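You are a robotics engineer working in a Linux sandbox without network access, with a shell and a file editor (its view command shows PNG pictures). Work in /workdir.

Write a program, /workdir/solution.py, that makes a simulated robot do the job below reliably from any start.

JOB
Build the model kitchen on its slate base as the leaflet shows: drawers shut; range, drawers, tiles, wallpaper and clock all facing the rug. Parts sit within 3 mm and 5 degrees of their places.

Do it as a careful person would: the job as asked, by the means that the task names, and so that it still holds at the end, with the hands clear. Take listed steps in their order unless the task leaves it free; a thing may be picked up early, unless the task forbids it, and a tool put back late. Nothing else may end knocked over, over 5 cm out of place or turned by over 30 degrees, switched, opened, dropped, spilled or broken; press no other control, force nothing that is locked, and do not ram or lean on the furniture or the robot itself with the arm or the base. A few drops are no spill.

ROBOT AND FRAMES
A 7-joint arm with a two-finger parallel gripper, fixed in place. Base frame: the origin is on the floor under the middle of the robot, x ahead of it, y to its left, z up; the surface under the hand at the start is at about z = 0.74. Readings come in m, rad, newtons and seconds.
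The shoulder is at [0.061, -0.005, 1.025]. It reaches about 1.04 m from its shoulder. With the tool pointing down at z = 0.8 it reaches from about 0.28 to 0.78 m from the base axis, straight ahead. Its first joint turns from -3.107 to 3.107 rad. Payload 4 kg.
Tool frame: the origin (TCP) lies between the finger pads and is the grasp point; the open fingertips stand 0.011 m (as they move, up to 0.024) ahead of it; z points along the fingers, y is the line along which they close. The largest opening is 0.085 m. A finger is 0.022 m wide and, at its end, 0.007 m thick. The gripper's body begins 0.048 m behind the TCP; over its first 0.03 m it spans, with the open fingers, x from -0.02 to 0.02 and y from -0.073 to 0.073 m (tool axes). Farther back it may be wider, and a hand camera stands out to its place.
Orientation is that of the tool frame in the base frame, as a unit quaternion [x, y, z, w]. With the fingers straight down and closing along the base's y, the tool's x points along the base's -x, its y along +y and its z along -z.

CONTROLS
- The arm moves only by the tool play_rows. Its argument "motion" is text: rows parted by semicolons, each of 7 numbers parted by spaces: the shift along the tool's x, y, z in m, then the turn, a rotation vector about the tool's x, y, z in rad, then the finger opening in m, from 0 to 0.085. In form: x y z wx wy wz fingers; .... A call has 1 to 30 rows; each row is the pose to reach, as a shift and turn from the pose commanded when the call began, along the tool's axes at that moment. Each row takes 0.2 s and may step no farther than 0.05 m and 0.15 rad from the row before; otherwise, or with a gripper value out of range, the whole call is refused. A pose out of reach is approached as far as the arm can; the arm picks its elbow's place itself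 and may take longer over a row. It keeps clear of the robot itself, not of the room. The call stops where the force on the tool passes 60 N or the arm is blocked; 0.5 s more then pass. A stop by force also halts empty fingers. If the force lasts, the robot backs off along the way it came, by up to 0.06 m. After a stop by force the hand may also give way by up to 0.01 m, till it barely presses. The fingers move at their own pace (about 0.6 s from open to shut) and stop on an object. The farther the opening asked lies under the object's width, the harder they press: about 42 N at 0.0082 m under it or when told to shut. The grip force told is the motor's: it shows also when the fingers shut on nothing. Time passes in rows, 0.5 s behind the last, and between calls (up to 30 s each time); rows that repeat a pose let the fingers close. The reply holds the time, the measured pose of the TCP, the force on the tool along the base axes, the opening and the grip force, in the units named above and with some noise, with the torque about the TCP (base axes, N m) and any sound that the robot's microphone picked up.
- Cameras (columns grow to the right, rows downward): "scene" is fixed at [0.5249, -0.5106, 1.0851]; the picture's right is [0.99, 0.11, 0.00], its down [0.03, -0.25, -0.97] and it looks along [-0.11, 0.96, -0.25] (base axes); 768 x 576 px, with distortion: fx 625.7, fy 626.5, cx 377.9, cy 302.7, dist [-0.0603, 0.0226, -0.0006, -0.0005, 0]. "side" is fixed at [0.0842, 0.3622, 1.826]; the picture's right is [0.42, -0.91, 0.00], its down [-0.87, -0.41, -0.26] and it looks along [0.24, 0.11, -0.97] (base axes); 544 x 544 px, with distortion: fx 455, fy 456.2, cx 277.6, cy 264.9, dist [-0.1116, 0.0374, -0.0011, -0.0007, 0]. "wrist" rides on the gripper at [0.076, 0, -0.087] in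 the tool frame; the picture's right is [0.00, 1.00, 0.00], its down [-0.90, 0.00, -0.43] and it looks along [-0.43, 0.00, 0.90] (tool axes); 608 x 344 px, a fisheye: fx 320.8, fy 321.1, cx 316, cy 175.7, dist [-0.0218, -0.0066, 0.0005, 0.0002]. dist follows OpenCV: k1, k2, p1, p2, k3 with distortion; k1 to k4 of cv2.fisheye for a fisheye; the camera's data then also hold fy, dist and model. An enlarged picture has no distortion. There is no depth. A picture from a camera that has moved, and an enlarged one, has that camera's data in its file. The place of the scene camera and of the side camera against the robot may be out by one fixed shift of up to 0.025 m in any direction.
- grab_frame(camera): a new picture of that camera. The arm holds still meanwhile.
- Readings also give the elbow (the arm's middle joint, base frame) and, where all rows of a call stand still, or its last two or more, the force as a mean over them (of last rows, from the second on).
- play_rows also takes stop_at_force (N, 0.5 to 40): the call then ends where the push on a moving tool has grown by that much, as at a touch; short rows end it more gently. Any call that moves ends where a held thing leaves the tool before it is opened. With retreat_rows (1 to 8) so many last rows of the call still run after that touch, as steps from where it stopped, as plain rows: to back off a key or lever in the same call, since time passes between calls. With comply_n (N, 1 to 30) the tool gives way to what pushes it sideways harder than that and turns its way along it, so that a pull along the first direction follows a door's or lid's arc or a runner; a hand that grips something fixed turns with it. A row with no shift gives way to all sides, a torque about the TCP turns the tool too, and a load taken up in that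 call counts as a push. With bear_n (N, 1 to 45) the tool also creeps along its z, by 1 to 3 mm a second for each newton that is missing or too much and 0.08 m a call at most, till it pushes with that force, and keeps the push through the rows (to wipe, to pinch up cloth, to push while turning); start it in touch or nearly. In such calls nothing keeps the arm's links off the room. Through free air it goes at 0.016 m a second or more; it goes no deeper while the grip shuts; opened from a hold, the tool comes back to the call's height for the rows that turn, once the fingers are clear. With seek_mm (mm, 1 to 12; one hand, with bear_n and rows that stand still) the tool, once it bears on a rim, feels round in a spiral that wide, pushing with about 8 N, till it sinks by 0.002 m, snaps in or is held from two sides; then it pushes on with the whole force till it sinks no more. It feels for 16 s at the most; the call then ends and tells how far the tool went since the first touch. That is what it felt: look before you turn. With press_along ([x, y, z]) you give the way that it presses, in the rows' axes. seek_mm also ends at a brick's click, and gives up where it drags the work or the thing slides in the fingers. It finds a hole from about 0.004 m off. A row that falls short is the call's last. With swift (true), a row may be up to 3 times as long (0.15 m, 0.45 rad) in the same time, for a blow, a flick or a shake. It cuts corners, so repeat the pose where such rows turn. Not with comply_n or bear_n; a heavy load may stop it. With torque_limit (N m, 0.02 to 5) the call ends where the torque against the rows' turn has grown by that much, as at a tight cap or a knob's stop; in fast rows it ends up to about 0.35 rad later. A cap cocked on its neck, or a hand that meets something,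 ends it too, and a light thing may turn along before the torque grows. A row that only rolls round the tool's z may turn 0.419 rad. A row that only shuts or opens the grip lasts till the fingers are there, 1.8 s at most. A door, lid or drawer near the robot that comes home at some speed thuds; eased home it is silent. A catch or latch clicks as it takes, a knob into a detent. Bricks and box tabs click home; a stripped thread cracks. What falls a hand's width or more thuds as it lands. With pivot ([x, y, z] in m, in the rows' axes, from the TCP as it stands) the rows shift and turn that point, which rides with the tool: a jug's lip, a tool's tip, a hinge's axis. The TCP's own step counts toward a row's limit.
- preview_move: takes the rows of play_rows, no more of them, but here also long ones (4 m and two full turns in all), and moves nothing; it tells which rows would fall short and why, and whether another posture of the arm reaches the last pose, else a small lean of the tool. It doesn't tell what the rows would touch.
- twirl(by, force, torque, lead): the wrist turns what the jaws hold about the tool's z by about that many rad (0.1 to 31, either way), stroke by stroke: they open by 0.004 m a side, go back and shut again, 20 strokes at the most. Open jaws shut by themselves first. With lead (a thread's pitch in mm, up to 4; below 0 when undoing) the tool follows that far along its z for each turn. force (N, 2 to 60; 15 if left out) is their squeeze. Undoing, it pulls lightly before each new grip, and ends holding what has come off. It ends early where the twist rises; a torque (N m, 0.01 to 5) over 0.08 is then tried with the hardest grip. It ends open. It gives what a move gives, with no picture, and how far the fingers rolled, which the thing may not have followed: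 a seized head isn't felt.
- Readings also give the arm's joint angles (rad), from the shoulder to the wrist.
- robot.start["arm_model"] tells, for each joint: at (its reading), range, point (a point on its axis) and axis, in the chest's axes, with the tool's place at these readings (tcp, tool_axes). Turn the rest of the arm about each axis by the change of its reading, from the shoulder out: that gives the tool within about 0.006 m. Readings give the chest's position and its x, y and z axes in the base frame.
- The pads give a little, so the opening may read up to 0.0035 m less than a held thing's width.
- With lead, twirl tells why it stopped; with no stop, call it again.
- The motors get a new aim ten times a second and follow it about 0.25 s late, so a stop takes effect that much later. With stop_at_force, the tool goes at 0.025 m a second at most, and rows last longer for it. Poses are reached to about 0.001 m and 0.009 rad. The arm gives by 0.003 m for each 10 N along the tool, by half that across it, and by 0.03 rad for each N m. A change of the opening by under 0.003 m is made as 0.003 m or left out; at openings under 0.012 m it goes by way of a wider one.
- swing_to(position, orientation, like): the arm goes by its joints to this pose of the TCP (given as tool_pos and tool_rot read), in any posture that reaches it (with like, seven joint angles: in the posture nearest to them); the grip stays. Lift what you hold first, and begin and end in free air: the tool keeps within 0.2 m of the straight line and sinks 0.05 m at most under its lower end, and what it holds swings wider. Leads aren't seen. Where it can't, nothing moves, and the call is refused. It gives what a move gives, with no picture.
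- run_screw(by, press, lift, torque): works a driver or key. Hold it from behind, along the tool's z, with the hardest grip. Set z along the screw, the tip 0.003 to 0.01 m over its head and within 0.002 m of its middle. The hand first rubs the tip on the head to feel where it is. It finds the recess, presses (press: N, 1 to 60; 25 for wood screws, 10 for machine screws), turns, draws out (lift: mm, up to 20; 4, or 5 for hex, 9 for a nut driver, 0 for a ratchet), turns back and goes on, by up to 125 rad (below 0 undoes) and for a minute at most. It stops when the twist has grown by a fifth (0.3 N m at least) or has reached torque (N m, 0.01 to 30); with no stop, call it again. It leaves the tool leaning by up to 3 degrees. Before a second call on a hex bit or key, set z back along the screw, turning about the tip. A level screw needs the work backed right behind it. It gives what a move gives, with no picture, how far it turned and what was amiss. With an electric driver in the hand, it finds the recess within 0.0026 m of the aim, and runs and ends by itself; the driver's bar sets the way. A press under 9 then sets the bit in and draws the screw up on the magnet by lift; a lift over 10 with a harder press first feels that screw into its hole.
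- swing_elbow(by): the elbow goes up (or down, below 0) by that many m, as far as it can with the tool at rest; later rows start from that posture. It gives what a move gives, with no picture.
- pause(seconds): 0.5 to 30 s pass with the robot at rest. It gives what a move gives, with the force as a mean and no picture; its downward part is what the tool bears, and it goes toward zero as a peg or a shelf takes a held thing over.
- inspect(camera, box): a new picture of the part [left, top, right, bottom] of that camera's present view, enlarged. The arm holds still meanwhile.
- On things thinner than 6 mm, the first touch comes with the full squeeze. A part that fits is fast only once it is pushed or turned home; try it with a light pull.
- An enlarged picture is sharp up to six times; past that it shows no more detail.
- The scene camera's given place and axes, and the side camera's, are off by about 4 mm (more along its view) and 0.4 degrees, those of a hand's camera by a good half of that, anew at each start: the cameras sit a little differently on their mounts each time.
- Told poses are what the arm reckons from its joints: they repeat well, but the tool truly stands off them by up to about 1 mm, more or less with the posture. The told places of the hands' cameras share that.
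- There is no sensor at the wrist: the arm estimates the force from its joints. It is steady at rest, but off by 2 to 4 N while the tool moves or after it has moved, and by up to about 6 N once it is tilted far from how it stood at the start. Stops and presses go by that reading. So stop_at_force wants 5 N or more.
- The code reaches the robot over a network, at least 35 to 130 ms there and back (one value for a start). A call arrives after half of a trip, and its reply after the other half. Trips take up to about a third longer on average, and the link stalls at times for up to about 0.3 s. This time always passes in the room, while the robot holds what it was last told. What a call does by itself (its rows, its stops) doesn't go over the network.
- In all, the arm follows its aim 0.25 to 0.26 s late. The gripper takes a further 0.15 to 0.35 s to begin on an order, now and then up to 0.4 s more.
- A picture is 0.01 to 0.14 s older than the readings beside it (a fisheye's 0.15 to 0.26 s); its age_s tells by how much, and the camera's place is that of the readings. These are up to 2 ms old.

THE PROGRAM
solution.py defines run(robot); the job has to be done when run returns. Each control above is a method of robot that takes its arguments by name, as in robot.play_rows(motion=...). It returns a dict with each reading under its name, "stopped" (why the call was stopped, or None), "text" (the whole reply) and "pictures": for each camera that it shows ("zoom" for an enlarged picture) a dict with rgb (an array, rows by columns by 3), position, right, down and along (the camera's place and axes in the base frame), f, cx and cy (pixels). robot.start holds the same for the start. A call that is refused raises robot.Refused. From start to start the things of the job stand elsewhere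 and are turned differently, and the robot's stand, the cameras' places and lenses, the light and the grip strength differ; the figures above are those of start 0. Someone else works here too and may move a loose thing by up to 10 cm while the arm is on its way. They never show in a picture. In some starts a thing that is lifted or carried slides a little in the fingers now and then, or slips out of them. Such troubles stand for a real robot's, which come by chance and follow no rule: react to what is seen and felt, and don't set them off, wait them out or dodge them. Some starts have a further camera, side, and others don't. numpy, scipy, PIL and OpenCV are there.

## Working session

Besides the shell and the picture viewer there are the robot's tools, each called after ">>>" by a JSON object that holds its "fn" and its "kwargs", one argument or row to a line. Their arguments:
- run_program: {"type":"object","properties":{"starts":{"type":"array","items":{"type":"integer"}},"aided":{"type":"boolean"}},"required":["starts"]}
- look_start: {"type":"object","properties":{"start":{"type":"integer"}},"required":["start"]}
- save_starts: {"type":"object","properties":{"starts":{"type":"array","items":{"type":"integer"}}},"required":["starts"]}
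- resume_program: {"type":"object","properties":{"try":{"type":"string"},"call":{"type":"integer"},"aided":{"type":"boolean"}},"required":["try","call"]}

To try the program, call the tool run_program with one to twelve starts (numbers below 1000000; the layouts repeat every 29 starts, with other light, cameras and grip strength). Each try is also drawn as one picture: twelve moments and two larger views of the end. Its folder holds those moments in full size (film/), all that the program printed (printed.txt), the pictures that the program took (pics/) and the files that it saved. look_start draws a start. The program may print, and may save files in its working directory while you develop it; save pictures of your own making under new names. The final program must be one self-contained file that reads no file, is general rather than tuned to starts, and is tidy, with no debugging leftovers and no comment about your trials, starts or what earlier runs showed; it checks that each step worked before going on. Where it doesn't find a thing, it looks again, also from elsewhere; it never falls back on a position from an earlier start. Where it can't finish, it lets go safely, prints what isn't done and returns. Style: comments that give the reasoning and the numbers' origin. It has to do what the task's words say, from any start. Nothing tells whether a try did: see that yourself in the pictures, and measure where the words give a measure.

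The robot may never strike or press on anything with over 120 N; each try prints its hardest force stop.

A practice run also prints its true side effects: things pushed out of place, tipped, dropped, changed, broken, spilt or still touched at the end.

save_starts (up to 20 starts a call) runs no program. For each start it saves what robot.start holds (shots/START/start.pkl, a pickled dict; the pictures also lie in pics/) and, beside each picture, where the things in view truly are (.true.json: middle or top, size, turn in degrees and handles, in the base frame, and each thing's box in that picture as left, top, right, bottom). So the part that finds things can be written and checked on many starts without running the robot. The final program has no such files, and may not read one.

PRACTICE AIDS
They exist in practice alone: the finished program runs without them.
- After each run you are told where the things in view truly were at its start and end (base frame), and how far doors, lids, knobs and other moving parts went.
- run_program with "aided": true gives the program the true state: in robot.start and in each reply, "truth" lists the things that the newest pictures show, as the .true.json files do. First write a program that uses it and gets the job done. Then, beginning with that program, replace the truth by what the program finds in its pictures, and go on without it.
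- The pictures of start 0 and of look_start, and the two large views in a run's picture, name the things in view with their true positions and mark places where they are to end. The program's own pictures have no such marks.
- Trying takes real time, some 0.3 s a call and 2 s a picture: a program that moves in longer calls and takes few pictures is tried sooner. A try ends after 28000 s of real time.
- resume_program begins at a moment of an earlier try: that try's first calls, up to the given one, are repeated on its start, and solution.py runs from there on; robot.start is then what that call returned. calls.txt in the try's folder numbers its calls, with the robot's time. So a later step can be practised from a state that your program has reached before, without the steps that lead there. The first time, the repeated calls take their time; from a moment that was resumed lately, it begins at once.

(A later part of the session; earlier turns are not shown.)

View /workdir/view/a.png

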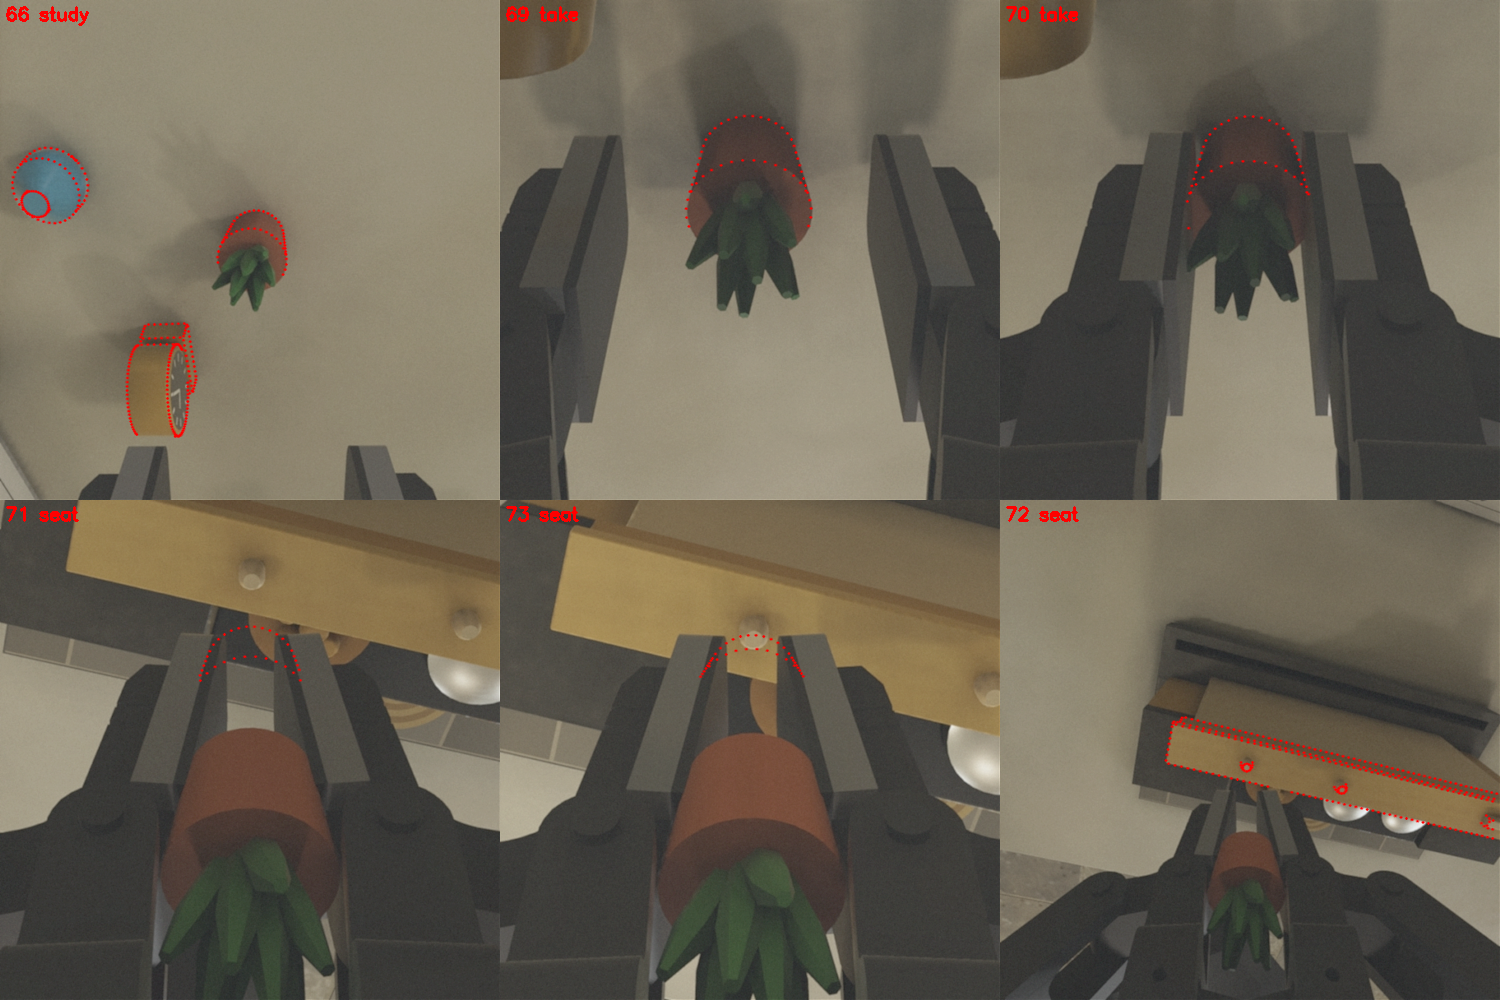

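```bash
cd /workdir; ls; wc -l src/*.py
```

```text
dev
pics
runs
shots
solution.py
src
start0
view
   179 src/a_geom.py
   157 src/b_arm.py
   307 src/c_view.py
   142 src/d_parts.py
   203 src/e_world.py
    73 src/f_find.py
   231 src/g_scout.py
   119 src/h_grasp.py
   252 src/i_hand.py
   184 src/j_build.py
   257 src/k_panel.py
    58 src/l_job.py
  2162 total
```

```bash
cd /workdir; cat src/a_geom.py src/b_arm.py
```

```text
import copy
import functools
import itertools
from typing import NamedTuple

import cv2
import numpy as np
from scipy import fft
from scipy.optimize import least_squares
from scipy.spatial import ConvexHull
from scipy.spatial.transform import Rotation

MM = 0.001
DEG = np.pi / 180
EX, EY, EZ = np.eye(3)


# ---------------------------------------------------------------- poses (4 x 4 matrices)

def unit(v):
    return v / np.maximum(np.linalg.norm(v, axis=-1, keepdims=True), 1e-12)


def turn(w):
    return cv2.Rodrigues(np.asarray(w, float))[0]


def turn_of(R):
    return Rotation.from_matrix(R[:3, :3]).as_rotvec()


def pose(p=(0, 0, 0), R=None):
    T = np.eye(4)
    T[:3, 3] = p
    if R is not None:
        T[:3, :3] = R
    return T


def flat(x, y, z, yaw=0.0):
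    return pose((x, y, z), turn(EZ * yaw))


def spin(w):
    return pose(R=turn(w))


def inv(T):
    return pose(-T[:3, 3] @ T[:3, :3], T[:3, :3].T)


def apply(T, X):
    return np.asarray(X) @ T[:3, :3].T + T[:3, 3]


def moved(T, d):
    return pose(T[:3, 3] + d, T[:3, :3])


def yaw_of(T):
    return np.arctan2(T[1, 0], T[0, 0])


def wrap(a):
    return (a + np.pi) % (2 * np.pi) - np.pi


def between(A, B, s):
    return pose(A[:3, 3] + s * (B[:3, 3] - A[:3, 3]), A[:3, :3] @ turn(s * turn_of(inv(A) @ B)))


def about(X, w):
    """A turn about that point."""
    return pose(X, turn(w)) @ pose(-np.asarray(X))


def apart(A, B):
    """Distance and angle between two poses."""
    return np.linalg.norm(A[:3, 3] - B[:3, 3]), np.linalg.norm(turn_of(inv(A) @ B))


# ---------------------------------------------------------------- shapes (given in mm)

def box(x0, x1, y0, y1, z0, z1):
    return np.array(list(itertools.product((x0, x1), (y0, y1), (z0, z1))), float)


def lathe(profile, x=0.0, y=0.0, sides=36):
    """Corners of a convex round body with the given (radius, height) profile."""
    a = np.arange(sides) * 2 * np.pi / sides
    return np.vstack([np.c_[x + r * np.cos(a), y + r * np.sin(a), np.full(sides, z)] for r, z in profile])


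class Shape:
    """A rigid thing as a union of convex solids, with points spaced along all its edges.

    `paint` lists strokes (from, to, normal) of patterns on a face; each is brighter on its left.
    `vague` solids stand for parts without a clear outline: they take up room and hide, no more.
    """

    def __init__(self, solids, paint=(), step=2.0, vague=()):
        sharp, solids = len(solids), [*solids, *vague]
        self.solids = [corners * MM for corners in solids]
        self.corners = np.vstack(self.solids)
        self.planes, edges = [], []
        for number, corners in enumerate(solids):
            hull = ConvexHull(corners * MM)
            self.planes.append(np.unique(hull.equations.round(7), axis=0))
            for i, (tri, others) in enumerate(zip(hull.simplices, hull.neighbors)):
                for k, j in enumerate(others):
                    n1, n2 = hull.equations[i, :3], hull.equations[j, :3]
                    if i < j and n1 @ n2 < 0.9999:
                        edges.append((*np.delete(hull.points[tri], k, 0), n1, n2, np.zeros(3), number))
        for a, b, n in paint:
            a, b, n = np.array(a) * MM, np.array(b) * MM, np.array(n, float)
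            edges.append((a, b, n, n, unit(np.cross(n, b - a)), -1))
        rows, owner = [], []
        for a, b, n1, n2, bright, number in edges:
            count = int(np.ceil(np.linalg.norm(b - a) / (step * MM) - 0.01))
            for s in (np.arange(count) + 0.5) / count:
                rows.append([a + s * (b - a), (b - a) / count, n1, n2, bright])
                owner.append(number)
        p, span, n1, n2, bright = np.array(rows).transpose(1, 0, 2)
        # An edge that lies flush against another solid of the same thing does not show.
        e = 0.05 * MM
        out1, out2 = unit(n1 - n2 * np.sum(n1 * n2, 1)[:, None]), unit(n2 - n1 * np.sum(n1 * n2, 1)[:, None])
        keep = np.ones(len(p), bool)
        for number, h in enumerate(self.planes):
            for probe in (p + e * (out1 - n2), p + e * (out2 - n1)):
                keep &= ((probe @ h[:, :3].T + h[:, 3]).max(1) > 0) | np.isin(owner, (number, -1))
        self.p, self.span, self.n1, self.n2, self.bright = p[keep], span[keep], n1[keep], n2[keep], bright[keep]
        self.sharp = np.array(owner)[keep] < sharp
        self.crease = (np.sum(self.n1 * self.n2, 1) < np.cos(40 * DEG)) | self.bright.any(1)
        self.all_planes, self.first_plane = np.vstack(self.planes), np.cumsum([0] + [len(h) for h in self.planes[:-1]])
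        self.lo, self.hi = self.corners.min(0), self.corners.max(0)
        self.middle, self.radius = (self.lo + self.hi) / 2, np.linalg.norm(self.hi - self.lo) / 2

    def weighted(self, counts):
        """A copy in which each edge point counts that many times in a fit."""
        twin = copy.copy(self)
        for name in ("p", "span", "n1", "n2", "bright", "sharp", "crease"):
            setattr(twin, name, np.repeat(getattr(self, name), counts, axis=0))
        return twin

    def distance(self, X):
        """Lower bound of the distance from the points to the shape; negative inside."""
        heights = X @ self.all_planes[:, :3].T + self.all_planes[:, 3]
        return np.maximum.reduceat(heights, self.first_plane, axis=1).min(1)

    def hides(self, X, eye, grow=-0.04 * MM):
        """Which of the points have this shape between them and the eye."""
        hidden = np.zeros(len(X), bool)
        sight = unit(X - eye)
        near = np.flatnonzero(np.linalg.norm(np.cross(sight, self.middle - eye), axis=1) < self.radius + abs(grow))
        for h in self.planes if len(near) else ():
            at_point = X[near] @ h[:, :3].T + h[:, 3] - grow
            rate = h[:, :3] @ eye + h[:, 3] - grow - at_point
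            s = -at_point / np.where(np.abs(rate) < 1e-12, 1e-12, rate)
            enter = np.where(rate < 0, s, 0).max(1).clip(0)
            leave = np.where(rate >= 0, s, 1).min(1)
            hidden[near[enter < leave]] = True
        return hidden


def transformed(shape, T):
    return Shape([apply(T, solid) / MM for solid in shape.solids], step=4)


def gap(a, A, b, B, limit):
    """The gap between shape a at pose A and shape b at pose B, or `limit` if it is wider."""
    D = inv(B) @ A
    corners = apply(D, a.corners)
    if (corners.min(0) > b.hi + limit).any() or (corners.max(0) < b.lo - limit).any():
        return limit
    for shape, X in ((b, apply(D, a.p)), (a, apply(inv(D), b.p))):
        X = X[((X > shape.lo - abs(limit)) & (X < shape.hi + abs(limit))).all(1)]
        if len(X):
            limit = min(limit, shape.distance(X).min())
    return limit


# ---------------------------------------------------------------- the arm and its hand

TABLE = 0.740
# Link lengths as robot.start["arm_model"] gives them: upper arm, forearm, wrist to TCP.
SHOULDER = np.array([0.06, 0.0, 1.0247])
UPPER_ARM, FOREARM, HAND = 0.4208, 0.3143, 0.3095
REACH = 0.722  # of the wrist; leaves the elbow bent by 20 degrees, clear of the stretched posture
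WIDE_OPEN = 0.085
DOWN = np.diag([1.0, -1.0, -1.0])  # fingers straight down, camera towards +x
CAMERA = pose((0.076, 0, -0.087), turn(EY * -0.4444) @ turn(EZ * np.pi / 2))  # in the tool frame


def joints(T):
    """Joint angles for a tool pose with the elbow at its highest; None where the arm cannot go."""
    w = T[:3, 3] - HAND * T[:3, 2] - SHOULDER
    d = np.linalg.norm(w)
    if d > REACH or np.hypot(w[0], w[1]) < 0.23 or d < 0.27:
        return None
    q1 = np.arctan2(w[1], w[0])
    q4 = np.arccos((d * d - UPPER_ARM ** 2 - FOREARM ** 2) / (2 * UPPER_ARM * FOREARM))
    q2 = np.arccos(w[2] / d) - np.arctan2(FOREARM * np.sin(q4), UPPER_ARM + FOREARM * np.cos(q4))
    W = (turn(EZ * q1) @ turn(EY * (q2 + q4))).T @ T[:3, :3]
    q5, q6, q7 = -np.arctan2(W[1, 2], W[0, 2]), np.arccos(np.clip(W[2, 2], -1, 1)), -np.arctan2(-W[2, 1], W[2, 0])
    # Joint 6 ends at 2.04 and joint 7 at 3.05; near q6 = 0 the wrist would flip over, near q2 = 0 the shoulder.
    if q2 < 0.05 or not 0.25 < q6 < 1.97 or abs(q5) > 2.0 or abs(q7) > 2.95:
        return None
    return np.array([q1, q2, 0.0, q4, q5, q6, q7])


def fingertip(opening):
    """How far the fingertips stand ahead of the TCP: they swing on links 57 mm long."""
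    return 0.0243 - 0.965 * (0.0569 - np.sqrt(0.05715 ** 2 - (opening / 2 - 0.005) ** 2))


def prism(x, outline):
    """A (y, z) outline drawn out from -x to x."""
    return np.array([(s * x, y, z) for s in (1, -1) for y, z in outline], float)


@functools.lru_cache(None)
def hand_shape(millimetres):
    """Fingers, linkage, body, camera and last arm link at that opening, as measured in pictures."""
    y, tip = millimetres / 2, fingertip(millimetres * MM) / MM
    crank_y, crank_z = np.interp(millimetres, (0, 30, 85), (62, 67, 70)), -np.interp(millimetres, (0, 30, 85), (63, 70, 90))
    finger = [prism(11, [(y, tip), (y + 7, tip), (y + 7, tip - 37.5), (y, tip - 37.5)]),
              prism(7.5, [(y + 7, tip - 6), (y + 13.5, tip - 7), (y + 17, tip - 38), (y + 7, tip - 38)]),
              prism(14, [(y + 5, tip - 38), (y + 14, tip - 33), (y + 31, tip - 41), (crank_y, crank_z),
                         (crank_y, crank_z - 14), (35, -105), (10, -60)]),
              prism(19.5, [(y + 3, tip - 49), (y + 16, tip - 46), (28, -75), (6, -62)])]
    body = [box(-20, 20, -36, 36, -100, -48), lathe([(39, -150), (39, -92)], sides=10),
            lathe([(47, -370), (47, -150)], sides=10), box(-55, -30, -18, 18, -120, -80),
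            box(32, 77, -43, 43, -162, -137)]
    camera = box(35, 98, -18, 18, -120, -80)
    seen = finger + [f * [1, -1, 1] for f in finger] + body[:1]
    return Shape(seen + body[1:] + [camera], step=5), Shape(seen, step=50)


def hand(opening):
    return hand_shape(round(opening / MM))[0]


class Arm:
    """The robot's calls in terms of tool poses in the base frame."""

    def __init__(self, robot):
        self.robot, self.lens = robot, robot.start["pictures"]["wrist"]
        self.mount = np.eye(4)  # where the wrist camera truly sits, against its told place
        self.offset = np.zeros(3)  # of the camera's told place against the tool's; up to 1 mm
        self.tag = ""  # DEV
        self.note(robot.start)
        self.aim, self.grip, self.stop = self.tool, WIDE_OPEN, None

    def note(self, reply):
        self.reply, self.opening = reply, reply["opening"]
        self.tool = pose(reply["tool_pos"] + self.offset, Rotation.from_quat(reply["tool_rot"]).as_matrix())
        self.force = np.array(reply.get("mean force", reply["wrist_force"]))
        for key in set(reply) - KNOWN:  # DEV
            log("  REPLY", key, reply[key])  # DEV

    def pause(self, seconds=0.5):
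        self.note(self.robot.pause(seconds=seconds))

    def follow(self, poses, stride=0.035, pressing=False, **options):
        """Goes through the poses in straight lines; tells whether it got to the end.

        Rows count from the commanded pose, so that is tracked here; only after a stop, or where
        the arm fell short, is it taken anew from the readings. A pressing arm gives like a
        spring and is meant to stay behind its aim.
        """
        rows, last = [], self.aim
        for T in poses:
            far, angle = apart(last, T)
            count = int(max(1, np.ceil(far / stride), np.ceil(angle / 0.12)))
            rows += [between(last, T, (k + 1) / count) for k in range(count)]
            last = T
        # 16 rows keep a call's turn under 2 rad, where rotation vectors still step evenly.
        for first in range(0, len(rows), 16):
            steps = [inv(self.aim) @ T for T in rows[first:first + 16]]
            motion = ";".join(" ".join(f"{v:.6f}" for v in (*D[:3, 3], *turn_of(D), self.grip)) for D in steps)
            self.note(self.robot.play_rows(motion=motion, **options))
            end = self.aim @ steps[-1]
            self.aim, self.stop = pose(end[:3, 3], turn(turn_of(end))), self.reply["stopped"]
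            if self.stop or not (pressing or self.arrived()):
                log("  short", self.stop, np.round(apart(self.tool, self.aim), 4), self.force)  # DEV
                self.pause()
                if self.stop or not self.arrived():
                    self.aim, self.stop = self.tool, self.stop or "short of its aim"
                    return False
        return True

    def arrived(self):
        far, angle = apart(self.tool, self.aim)
        return far < 4 * MM and angle < 0.03

        self.grip = float(np.clip(opening, 0, WIDE_OPEN))
        self.note(self.robot.play_rows(motion=f"0 0 0 0 0 0 {self.grip:.4f}"))

    def pixel(self, X):
        """Where points show in the fisheye picture."""
        Y = apply(inv(self.tool @ CAMERA), X)
        r = np.maximum(np.hypot(Y[..., 0], Y[..., 1]), 1e-9)
        angle = np.arctan2(r, Y[..., 2])
        return (self.lens["f"] * angle / r)[..., None] * Y[..., :2] + [self.lens["cx"], self.lens["cy"]]

    def picture(self, X=None, half=1.0):
        """An enlarged picture of what lies within `half` (m) of the point X, or of the middle."""
        self.pause()  # the picture is 0.2 s old, and the arm takes a while over its last millimetre
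        size = np.array(self.lens["rgb"].shape[1::-1])
        middle, span = size / 2, size[1] / 2
        if X is not None:
            far = np.linalg.norm(X - apply(self.tool, CAMERA[:3, 3]))
            span = np.clip(self.lens["f"] * np.arctan(half / far), size[1] / 10, span)
            middle = np.clip(self.pixel(X), span, size - span)
        reply = self.robot.inspect(camera="wrist", box=[int(round(v)) for v in (*(middle - span), *(middle + span))])
        view = View(reply["pictures"]["zoom"], self.mount, self.opening)
        SAVED.append(dict(tag=self.tag, pic=view.picture, opening=self.opening))  # DEV
        # Poses are counted as the camera's places are, so that what is seen can be aimed at.
        shift = view.tool[:3, 3] - self.tool[:3, 3]
        self.offset, self.aim, self.tool = self.offset + shift, moved(self.aim, shift), view.tool
        return view


def polar(T):
    """A tool pose as bearing, radius, height, lean (two numbers) and roll, seen from the shoulder."""
    x, y, _ = T[:3, 3] - SHOULDER
    bearing = np.arctan2(y, x)
    R = turn(EZ * -bearing) @ T[:3, :3]
    lean = unit(np.cross(-EZ, R[:, 2])) * np.arccos(np.clip(-R[2, 2], -1, 1))
    return np.array([bearing, np.hypot(x, y), T[2, 3], lean[0], lean[1], yaw_of(turn(-lean) @ R)])


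def from_polar(c):
    R = turn(EZ * c[0]) @ turn([c[3], c[4], 0]) @ turn(EZ * c[5]) @ DOWN
    return pose((SHOULDER[0] + c[1] * np.cos(c[0]), SHOULDER[1] + c[1] * np.sin(c[0]), c[2]), R)
```

```bash
cd /workdir; cat src/d_parts.py src/h_grasp.py src/l_job.py
```

```text
# ---------------------------------------------------------------- the kit, as measured in pictures
# Each part has its origin under its middle, x along its width and its front towards -y.

def band(x0, x1, y0, y1, bright=True):
    """The long edges of a stripe painted on the plane z = 0."""
    corners = [(x0, y0, 0), (x1, y0, 0), (x1, y1, 0), (x0, y1, 0)][::1 if bright else -1]
    return [(a, b, EZ) for a, b in zip(corners, corners[1:] + corners[:1]) if np.abs(np.subtract(a, b)).max() > 3]


def ring(x, y, r, bright):
    a = np.linspace(0, 2 * np.pi, 33)[::1 if bright else -1]
    corners = np.c_[x + r * np.cos(a), y + r * np.sin(a), 0 * a]
    return [(p, q, EZ) for p, q in zip(corners, corners[1:])]


def hole(x, r):
    """The dark mouth of a hole in the underside."""
    return [(p, q, -EZ) for p, q, _ in ring(x, 0, r, True)]


def peg(x, y, z, height, radius):
    return lathe([(radius, z), (radius, z + height - 2.5), (0.72 * radius, z + height)], x, y, 12)


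BASE_HEIGHT = 22 * MM
PEG_ROW, TILE_SLOT, WALL_SLOT = 13.2, 43.55, 63.5


def base_shape():
    """The base, with its origin on top: two slots, the joints of the slates and the rug's rings."""
    paint = band(-125.6, 125.6, WALL_SLOT - 3.8, WALL_SLOT + 3.8, False) + band(-95.7, 95.7, TILE_SLOT - 3.25, TILE_SLOT + 3.25, False)
    for y, x0, x1 in ((24.6, -130, 130), (-8.4, -130, 130), (-41.4, -130, -15), (-41.4, 48, 130)):
        paint += band(x0, x1, y - 0.74, y + 0.74)
    for first, y0, y1 in ((-83.2, 27, 34), (-110, -6, 22), (-83.2, -39, -10), (-110, -72, -44)):
        for x in np.arange(first, 130, 50.93):
            if y0 > -10 or not -15 < x < 48:
                paint += band(x - 0.74, x + 0.74, y0, y1)
    for k in range(7):
        paint += ring(16, -44.7, 26.5 - 3 * k, k % 2 == 0)
    pegs = [peg(s * x, PEG_ROW, 0, 7, r) for x, r in ((40.4, 4.2), (81, 3.2), (113, 3.2)) for s in (1, -1)]
    return Shape([box(-134.8, 134.8, -74.4, 74.4, -BASE_HEIGHT / MM, 0)] + pegs, paint, 4)


def carcass_shape():
    sides = [box(-29, -25.5, -23.5, 23.5, 0, 68.6), box(25.5, 29, -23.5, 23.5, 0, 68.6), box(-25.5, 25.5, 20.5, 23.5, 0, 68.6)]
    boards = [box(-25.5, 25.5, -23.5, 20.5, *z) for z in ((0, 9.1), (26.1, 28.6), (45.6, 48.1), (65.1, 68.6))]
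    return Shape(sides + boards + [peg(x, -2.3, 68.6, 4.4, 3) for x in (-16, 16)])


def drawer_shape():
    return Shape([box(-27.3, 27.3, -23.5, -19.5, 0, 17.2), box(-24.6, -21.6, -19.5, 23.5, 0, 15.7), box(21.6, 24.6, -19.5, 23.5, 0, 15.7),
                  box(-21.6, 21.6, 20.5, 23.5, 0, 15.7), box(-21.6, 21.6, -19.5, 20.5, 0, 2)])


def range_shape():
    return Shape([box(-66.2, 66.2, -23.8, 25.5, 0, 71.3)] + [peg(x, 0.2, 71.3, 5.5, 3) for x in (-42, 6.2, 45.2)], step=3)


def mantel_shape():
    return Shape([box(-101, 101, -9.9, 9.9, 14, 17.3), box(-99, 99, -7.5, 7.5, 0, 14), box(55.2, 65.2, -2.3, 2.3, 17.3, 22.2),
                  peg(-64.9, 0, 17.3, 5.4, 2.7), peg(-19.7, 0, 17.3, 5.4, 2.7)], step=3)


def clock_shape():
    """A drum on a foot; only the front has the dark dial."""
    a = np.arange(25) * np.pi / 12
    dial = np.c_[12 * np.cos(a), np.full(25, -6), 20.9 - 12 * np.sin(a)]
    drum = lathe([(14.1, -5.9), (14.1, 5.9)])[:, [0, 2, 1]] + [0, 0, 20.9]
    return Shape([drum, box(-10.9, 10.9, -6.85, 6.85, 0, 8.2)], [(p, q, -EY) for p, q in zip(dial, dial[1:])])


def leaflet_shape():
    """An A3 sheet with a printed frame, leaning back over its foot plate; the origin is under its lower edge."""
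    sheet = pose((0, 0, 5), turn(EX * 60 * DEG))
    frame = band(-201.5, -200.5, 7, 250, False) + band(200.5, 201.5, 7, 250, False) + band(-201, 201, 6.8, 7.8, False)
    return Shape([apply(sheet, box(-210, 210, 0, 300, -3, 0)), box(-203, 203, 10, 192, 0, 4)],
                 [(*apply(sheet, (a, b)), sheet[:3, 2]) for a, b, _ in frame], 8)


class Kind:
    """A sort of thing: its shape, its tones against the table's, and how often it looks the same in a turn."""

    def __init__(self, name, shape, colour=(0, 0, 0), turns=1):
        self.name, self.shape, self.colour, self.turns = name, shape, np.array(colour), turns
        self.upright = flat(0, 0, -shape.lo[2])

    def rests(self):
        """The ways in which it can lie on a level surface, from upright to upside down."""
        faces, middle, poses = ConvexHull(self.shape.corners).equations, self.shape.middle, [self.upright]
        for down in {ROUND: (EY,), 2: (EY, EX), 1: (EY, -EY, EX, -EX)}[self.turns] + (EZ,):
            # It lies on the face of its hull that is under its middle.
            *normal, offset = min(faces[faces[:, :3] @ down > 0.1], key=lambda f: -(f[:3] @ middle + f[3]) / (f[:3] @ down))
            R = Rotation.align_vectors([-EZ, np.cross(down, EZ) + EX * down[2]], [normal, np.cross(down, EZ) + EX * down[2]], [1e3, 1])[0].as_matrix()
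            poses.append(pose(-(R @ middle) * [1, 1, 0] - EZ * offset, R))
        return poses


ROUND = 0
BASE = Kind("base", base_shape(), (-0.3, 0, -0.05))
CARCASS = Kind("carcass", carcass_shape(), (-0.14, 0.28, 0.31))
DRAWER = Kind("drawer", drawer_shape(), (-0.22, 0.15, 0.11))
WORKTOP = Kind("worktop", Shape([box(-28.9, 28.9, -25.4, 25.4, 0, 7.6)], hole(-16, 3.5) + hole(16, 3.5)), (-0.67, -0.03, -0.09), 2)
RANGE = Kind("range", range_shape(), (-0.66, -0.08, -0.1))
SCONES = Kind("scone board", Shape([lathe([(17, 0), (17, 9.5)])], hole(0, 3.7), vague=[lathe([(13.5, 9.5), (12.5, 18)], sides=12)]), (-0.3, 0.29, 0.26), ROUND)
LID = Kind("hotplate lid", Shape([lathe([(15, 0), (15, 4)]), lathe([(15.5, 4), (15.5, 9.1), (12, 10), (7, 10.7), (1, 11)])], hole(0, 3.7)),
           (0, 0.02, 0.04), ROUND)
TILES = Kind("tile panel", Shape([box(-95, 95, -3, 3, 0, 130)], step=4))
MANTEL = Kind("mantel", mantel_shape(), (-0.12, 0.22, 0.3))
PLANT = Kind("plant", Shape([lathe([(7.9, 0), (9.5, 15.8)])], hole(0, 3.3), vague=[lathe([(5, 15.8), (9, 26), (4, 35)], sides=12)]), (-0.7, -0.1, 0.06), ROUND)
VASE = Kind("vase", Shape([lathe([(6.9, 0), (9.4, 5), (9.1, 12.3), (3.55, 18.3)]), lathe([(3.55, 18.3), (3.55, 21)])], hole(0, 3.3)),
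            (-0.35, -0.6, -0.23), ROUND)
CLOCK = Kind("clock", clock_shape(), (-0.14, 0.23, 0.38))
WALL = Kind("wallpaper wall", Shape([box(-124.5, 124.5, -3.5, 3.5, 0, 196)], step=4))
RACK = Kind("rack", Shape([box(-90, 90, *y, 0, 23.5) for y in ((-19, -4), (4, 38), (46, 61))], step=4))
# The two panels stand in the rack's slots, whose floors are 5 mm up; the wall leans back a little.
IN_RACK = {TILES: flat(0, 0, 5 * MM), WALL: pose((0, 42 * MM, 5 * MM), turn(EX * -1.5 * DEG))}
FULL_RACK = Kind("full rack", Shape([solid / MM for solid in RACK.shape.solids]
                                    + [apply(T, kind.shape.corners) / MM for kind, T in IN_RACK.items()], step=6), (-0.2, 0, 0))
LEAFLET = Kind("leaflet", leaflet_shape(), (0.1, -0.02, -0.05))
# The spares of another job lie beside the kit; the nuts look much like the lids.
NUT = Kind("nut", Shape([lathe([(12.4, 0), (12.4, 8), (10.7, 14), (6.2, 18.5), (1, 20)])]), (0.05, 0.02, 0.03), ROUND)
HINGE = Kind("hinge", Shape([box(-12, 12, -62, 62, 0, 10), box(-17, 17, 56, 80, 0, 30)], step=4), (-0.65, -0.29, -0.08))

# Large things first: what is found is ruled out as a place for the smaller ones.
STOCK = {RANGE: 1, CARCASS: 2, MANTEL: 1, DRAWER: 6, WORKTOP: 2, HINGE: 2, SCONES: 1, VASE: 1, PLANT: 1, CLOCK: 1, LID: 2, NUT: 4}

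# Where the pads may pinch: the closing axis and the block between them (mm). The first is the best.
PINCHES = {
    CARCASS: [(EX, box(-29, 29, -8, 8, 46, 66)), (EY, box(-8, 8, -23.5, 23.5, 45, 68))],
    DRAWER: [(EX, box(-27.3, 27.3, -23.5, -19.5, 2, 16)), (EY, box(-8, 8, -23.5, 23.5, 2, 15)), (EX, box(-24.6, 24.6, -4, 12, 2, 15))],
    WORKTOP: [(EX, box(-28.9, 28.9, -8, 8, 2, 7.6)), (EY, box(-8, 8, -25.4, 25.4, 2, 7.6))],
    RANGE: [(EY, box(x - 8, x + 8, -25.2, 25.5, 48, 70)) for x in (0, -35, 35)],
    SCONES: [(EX, box(-17, 17, -3, 3, 2, 9.5))],
    LID: [(EX, box(-15.5, 15.5, -3, 3, 3, 9))],
    MANTEL: [(EY, box(x - 8, x + 8, -9.9, 9.9, 5, 17.3)) for x in (0, -40, 40, -80, 80)],
    PLANT: [(EX, box(-9.5, 9.5, -3, 3, 8, 15.8))],
    VASE: [(EX, box(-9.4, 9.4, -3, 3, 4, 12))],
    CLOCK: [(EY, box(-8, 8, -6.85, 6.85, 2, 8.2)), (EX, box(-14.1, 14.1, -5, 5, 17, 25))],
}


# ---------------------------------------------------------------- choosing a grasp

TIP_CLEARANCE = 1.8 * MM  # over what a part stands on; the tool truly stands up to 1 mm off its told pose
SKEWS = np.arange(-32, 33, 4) * DEG  # for things that the hand reaches only when it leans across the pads
PAD_WIDTH, PAD_LENGTH, PAD_THICKNESS = 22 * MM, 37.5 * MM, 7 * MM


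class Grasp(NamedTuple):
    cost: float
    G: np.ndarray  # the tool's pose in the part's frame
    axis: np.ndarray  # the part's axis that the pads close along
    width: float
    openings: tuple  # to come with, the roomiest first
    skew: float  # of the pads against the faces; the part turns by that once it is free to


def grasps(kind, ups, skews=(0,), pinches=None):
    """Ways to take a part that keep the fingertips off what it stands on; `ups` are the part's axes that point up."""
    found = []
    for number, (axis, block) in enumerate(pinches or PINCHES[kind]):
        lo, hi = block.min(0) * MM, block.max(0) * MM
        middle, width = (lo + hi) / 2, (hi - lo) @ axis
        faces = np.array(list(itertools.product(*(np.linspace(a, b, 2 if k else 5) for a, b, k in zip(lo, hi, axis))))) - middle
        for pitch, skew in itertools.product(np.arange(-180, 180, 7.5) * DEG, skews):
            z = turn(axis * pitch) @ -EZ
            R = np.c_[np.cross(axis, z), axis, z] @ turn(EX * skew)
            lean = max(np.arccos(np.clip(-R[:, 2] @ up, -1, 1)) for up in ups)
            if lean > 61 * DEG:
                continue
            x, y, z = (faces @ R).T
            # A skewed hand dips one fingertip the deeper the wider it opens, so it opens only just enough.
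            openings = tuple(min(w, WIDE_OPEN) for w in (np.ptp(y) + np.array([0.012, 0.006]) if skew else width + np.array([0.02, 0.009])))
            aside = np.arange(-12, 13) * MM
            depth = np.full(len(aside), z.max() + 3 * MM)
            for up in ups:
                ux, uy, uz = up @ R
                room = middle @ up - (kind.shape.corners @ up).min() - TIP_CLEARANCE - PAD_WIDTH / 2 * abs(ux)
                depth = np.minimum(depth, (room + aside * ux - (openings[-1] / 2 + PAD_THICKNESS) * abs(uy)) / -uz)
            inside = np.minimum(PAD_WIDTH / 2 - np.abs(x - aside[:, None]), depth[:, None] - z)
            inside = np.clip(np.minimum(inside, PAD_LENGTH + z - depth[:, None]) / (3 * MM), 0, 1)
            cover = np.minimum(*(inside[:, faces @ axis * side > 0].mean(1) for side in (1, -1)))
            k = np.argmax(cover - 2 * np.abs(aside))
            if cover[k] > 0.15:
                G = pose(middle + R @ [aside[k], 0, depth[k] - fingertip(width)], R)
                cost = 0.6 * lean + 0.5 * (1 - cover[k]) + 0.12 * number + 2 * abs(skew)
                found += [Grasp(cost, G @ spin(EZ * flip), axis, width, openings, -skew if flip else skew) for flip in (0, np.pi)]
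    return sorted(found, key=lambda grasp: grasp.cost)


def alike(kind, T):
    """The poses in which the thing looks just as it does in this one."""
    return [T @ spin(EZ * a) for a in np.linspace(0, 2 * np.pi, (kind.turns or 24) if abs(T[2, 2]) > 0.9 else 1, endpoint=False)]


def strain(T):
    """How near the arm is to its limits there; infinite beyond them."""
    q = joints(T)
    if q is None:
        return np.inf
    return 0.05 * abs(q[6]) + 0.5 * max(abs(q[6]) - 2.6, 0) + 0.5 * max(0.7 - q[3], 0) + max(0.5 - q[5], 0) + max(0.2 - q[1], 0)


class Plan(NamedTuple):
    cost: float
    grasp: Grasp
    source: np.ndarray  # the part's pose, turned to suit the grasp if it looks the same that way
    target: np.ndarray
    opening: float  # at the source
    release: float  # opening at the target


def easiest(world, thing, poses, grasp, openings, way):
    """Among these poses of the thing, the one where the grasp is easiest to make; `way` lists shifts that the hand comes by."""
    best = np.inf, None, None
    strains = [max(strain(moved(T @ grasp.G, shift)) for shift in (way[0], way[-1])) for T in poses]
    for k in np.argsort(strains):
        for number, opening in enumerate(openings):
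            if strains[k] + 0.1 * number >= best[0]:
                break
            hands = [(hand(opening), moved(poses[k] @ grasp.G, shift)) for shift in way]
            if lowest(hands) < TABLE + MM or min(gap(*body, thing.shape, poses[k], MM) for body in hands) < MM:
                continue
            room = world.clearance(hands, 10 * MM, [thing])
            cost = strains[k] + 0.1 * number + 0.6 * (1 - room / (10 * MM))
            if room > 1.2 * MM and cost < best[0]:
                best = cost, poses[k], opening
    return best


STRAIGHT_UP = np.outer([0, 0.012, 0.025, 0.04, 0.06, 0.085], EZ)


def feasible(world, thing, T, options):
    """The best few of the grasps that can be made on the thing at that pose."""
    good = (grasp for grasp in options if easiest(world, thing, alike(thing.kind, T), grasp, grasp.openings, STRAIGHT_UP)[1] is not None)
    return list(itertools.islice(good, 12))


def plan_move(world, thing, source, target, options, way=STRAIGHT_UP):
    """The best of the grasps that suits both ends, or None."""
    best = None
    for grasp in options:
        if best and grasp.cost >= best.cost:
            break
        first = easiest(world, thing, alike(thing.kind, source), grasp, grasp.openings, STRAIGHT_UP)
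        if first[1] is None or best and grasp.cost + first[0] >= best.cost:
            continue
        second = easiest(world, thing, alike(thing.kind, target), aligned(grasp), grasp.width + np.array([0.012, 0.006]), way)
        if second[1] is not None and not (best and grasp.cost + first[0] + second[0] >= best.cost):
            best = Plan(grasp.cost + first[0] + second[0], grasp, first[1], second[1], first[2], second[2])
    return best


def aligned(grasp):
    """The grasp as it is once the part has turned flat against the pads."""
    tip = pose(EZ * (fingertip(grasp.width) - 8 * MM))
    return grasp._replace(G=grasp.G @ tip @ spin(EX * -grasp.skew) @ inv(tip), skew=0.0)


# ---------------------------------------------------------------- the whole job

class Builder(PanelFitter):
    """Builds the kitchen, one place after the other."""

    def build(self, number):
        place = PLACES[number]
        log(f"=== {number} {place.kind.name}")  # DEV
        if place.kind in IN_RACK:
            thing = self.held or self.fetch_panel(place)
            self.slot_in(place)
        elif place.kind is MANTEL:
            self.fetch(place)
            thing = self.held
            self.cap(place)
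        else:
            plan, thing = self.fetch(place), self.held
            (self.slide_in if place.kind is DRAWER else self.seat)(place, plan)
        thing.place = number
        D = inv(self.base.T @ place.T) @ thing.T
        log(f"BUILT {number} {place.kind.name}", D[:3, 3] / MM, round(yaw_of(D) / DEG, 1))  # DEV

    def recover(self, trouble):
        """Gets the hand empty and clear again, and finds what has got away."""
        self.arm.tag = "recover"  # DEV
        self.arm.pause()
        if self.held and self.arm.opening < self.arm.grip + 3 * MM:
            trouble, self.held = Lost(self.held, "fell", True), None
            trouble.thing.T = self.arm.tool @ self.hold
            log("DROPPED", trouble.thing.kind.name, "at", apply(inv(self.base.T), trouble.thing.centre) / MM)  # DEV
        if not self.held and self.arm.opening > self.arm.grip + 3 * MM:
            self.arm.set_grip(self.arm.opening + 8 * MM)
        self.back_out()
        if self.held and self.held.kind in IN_RACK:
            return
        if self.held:
            self.put_aside()
        self.arm.grip = WIDE_OPEN if self.arm.aim[2, 3] > self.floor else self.arm.grip
        self.move([moved(self.arm.aim, EZ * max(self.floor + 0.03 - self.arm.aim[2, 3], 0))])
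        self.arm.set_grip(WIDE_OPEN)
        if isinstance(trouble, Lost):
            if trouble.thing in self.world.things:
                self.world.things.remove(trouble.thing)
            self.recover_from(trouble.thing.kind, trouble.thing.centre, trouble.fallen)

    def complete(self, number):
        trouble = None
        for _ in range(3):
            try:
                if trouble:
                    self.recover(trouble)
                return self.build(number)
            except Trouble as new:
                log("TROUBLE", new)  # DEV
                trouble = new
        raise Trouble("too many tries")
```

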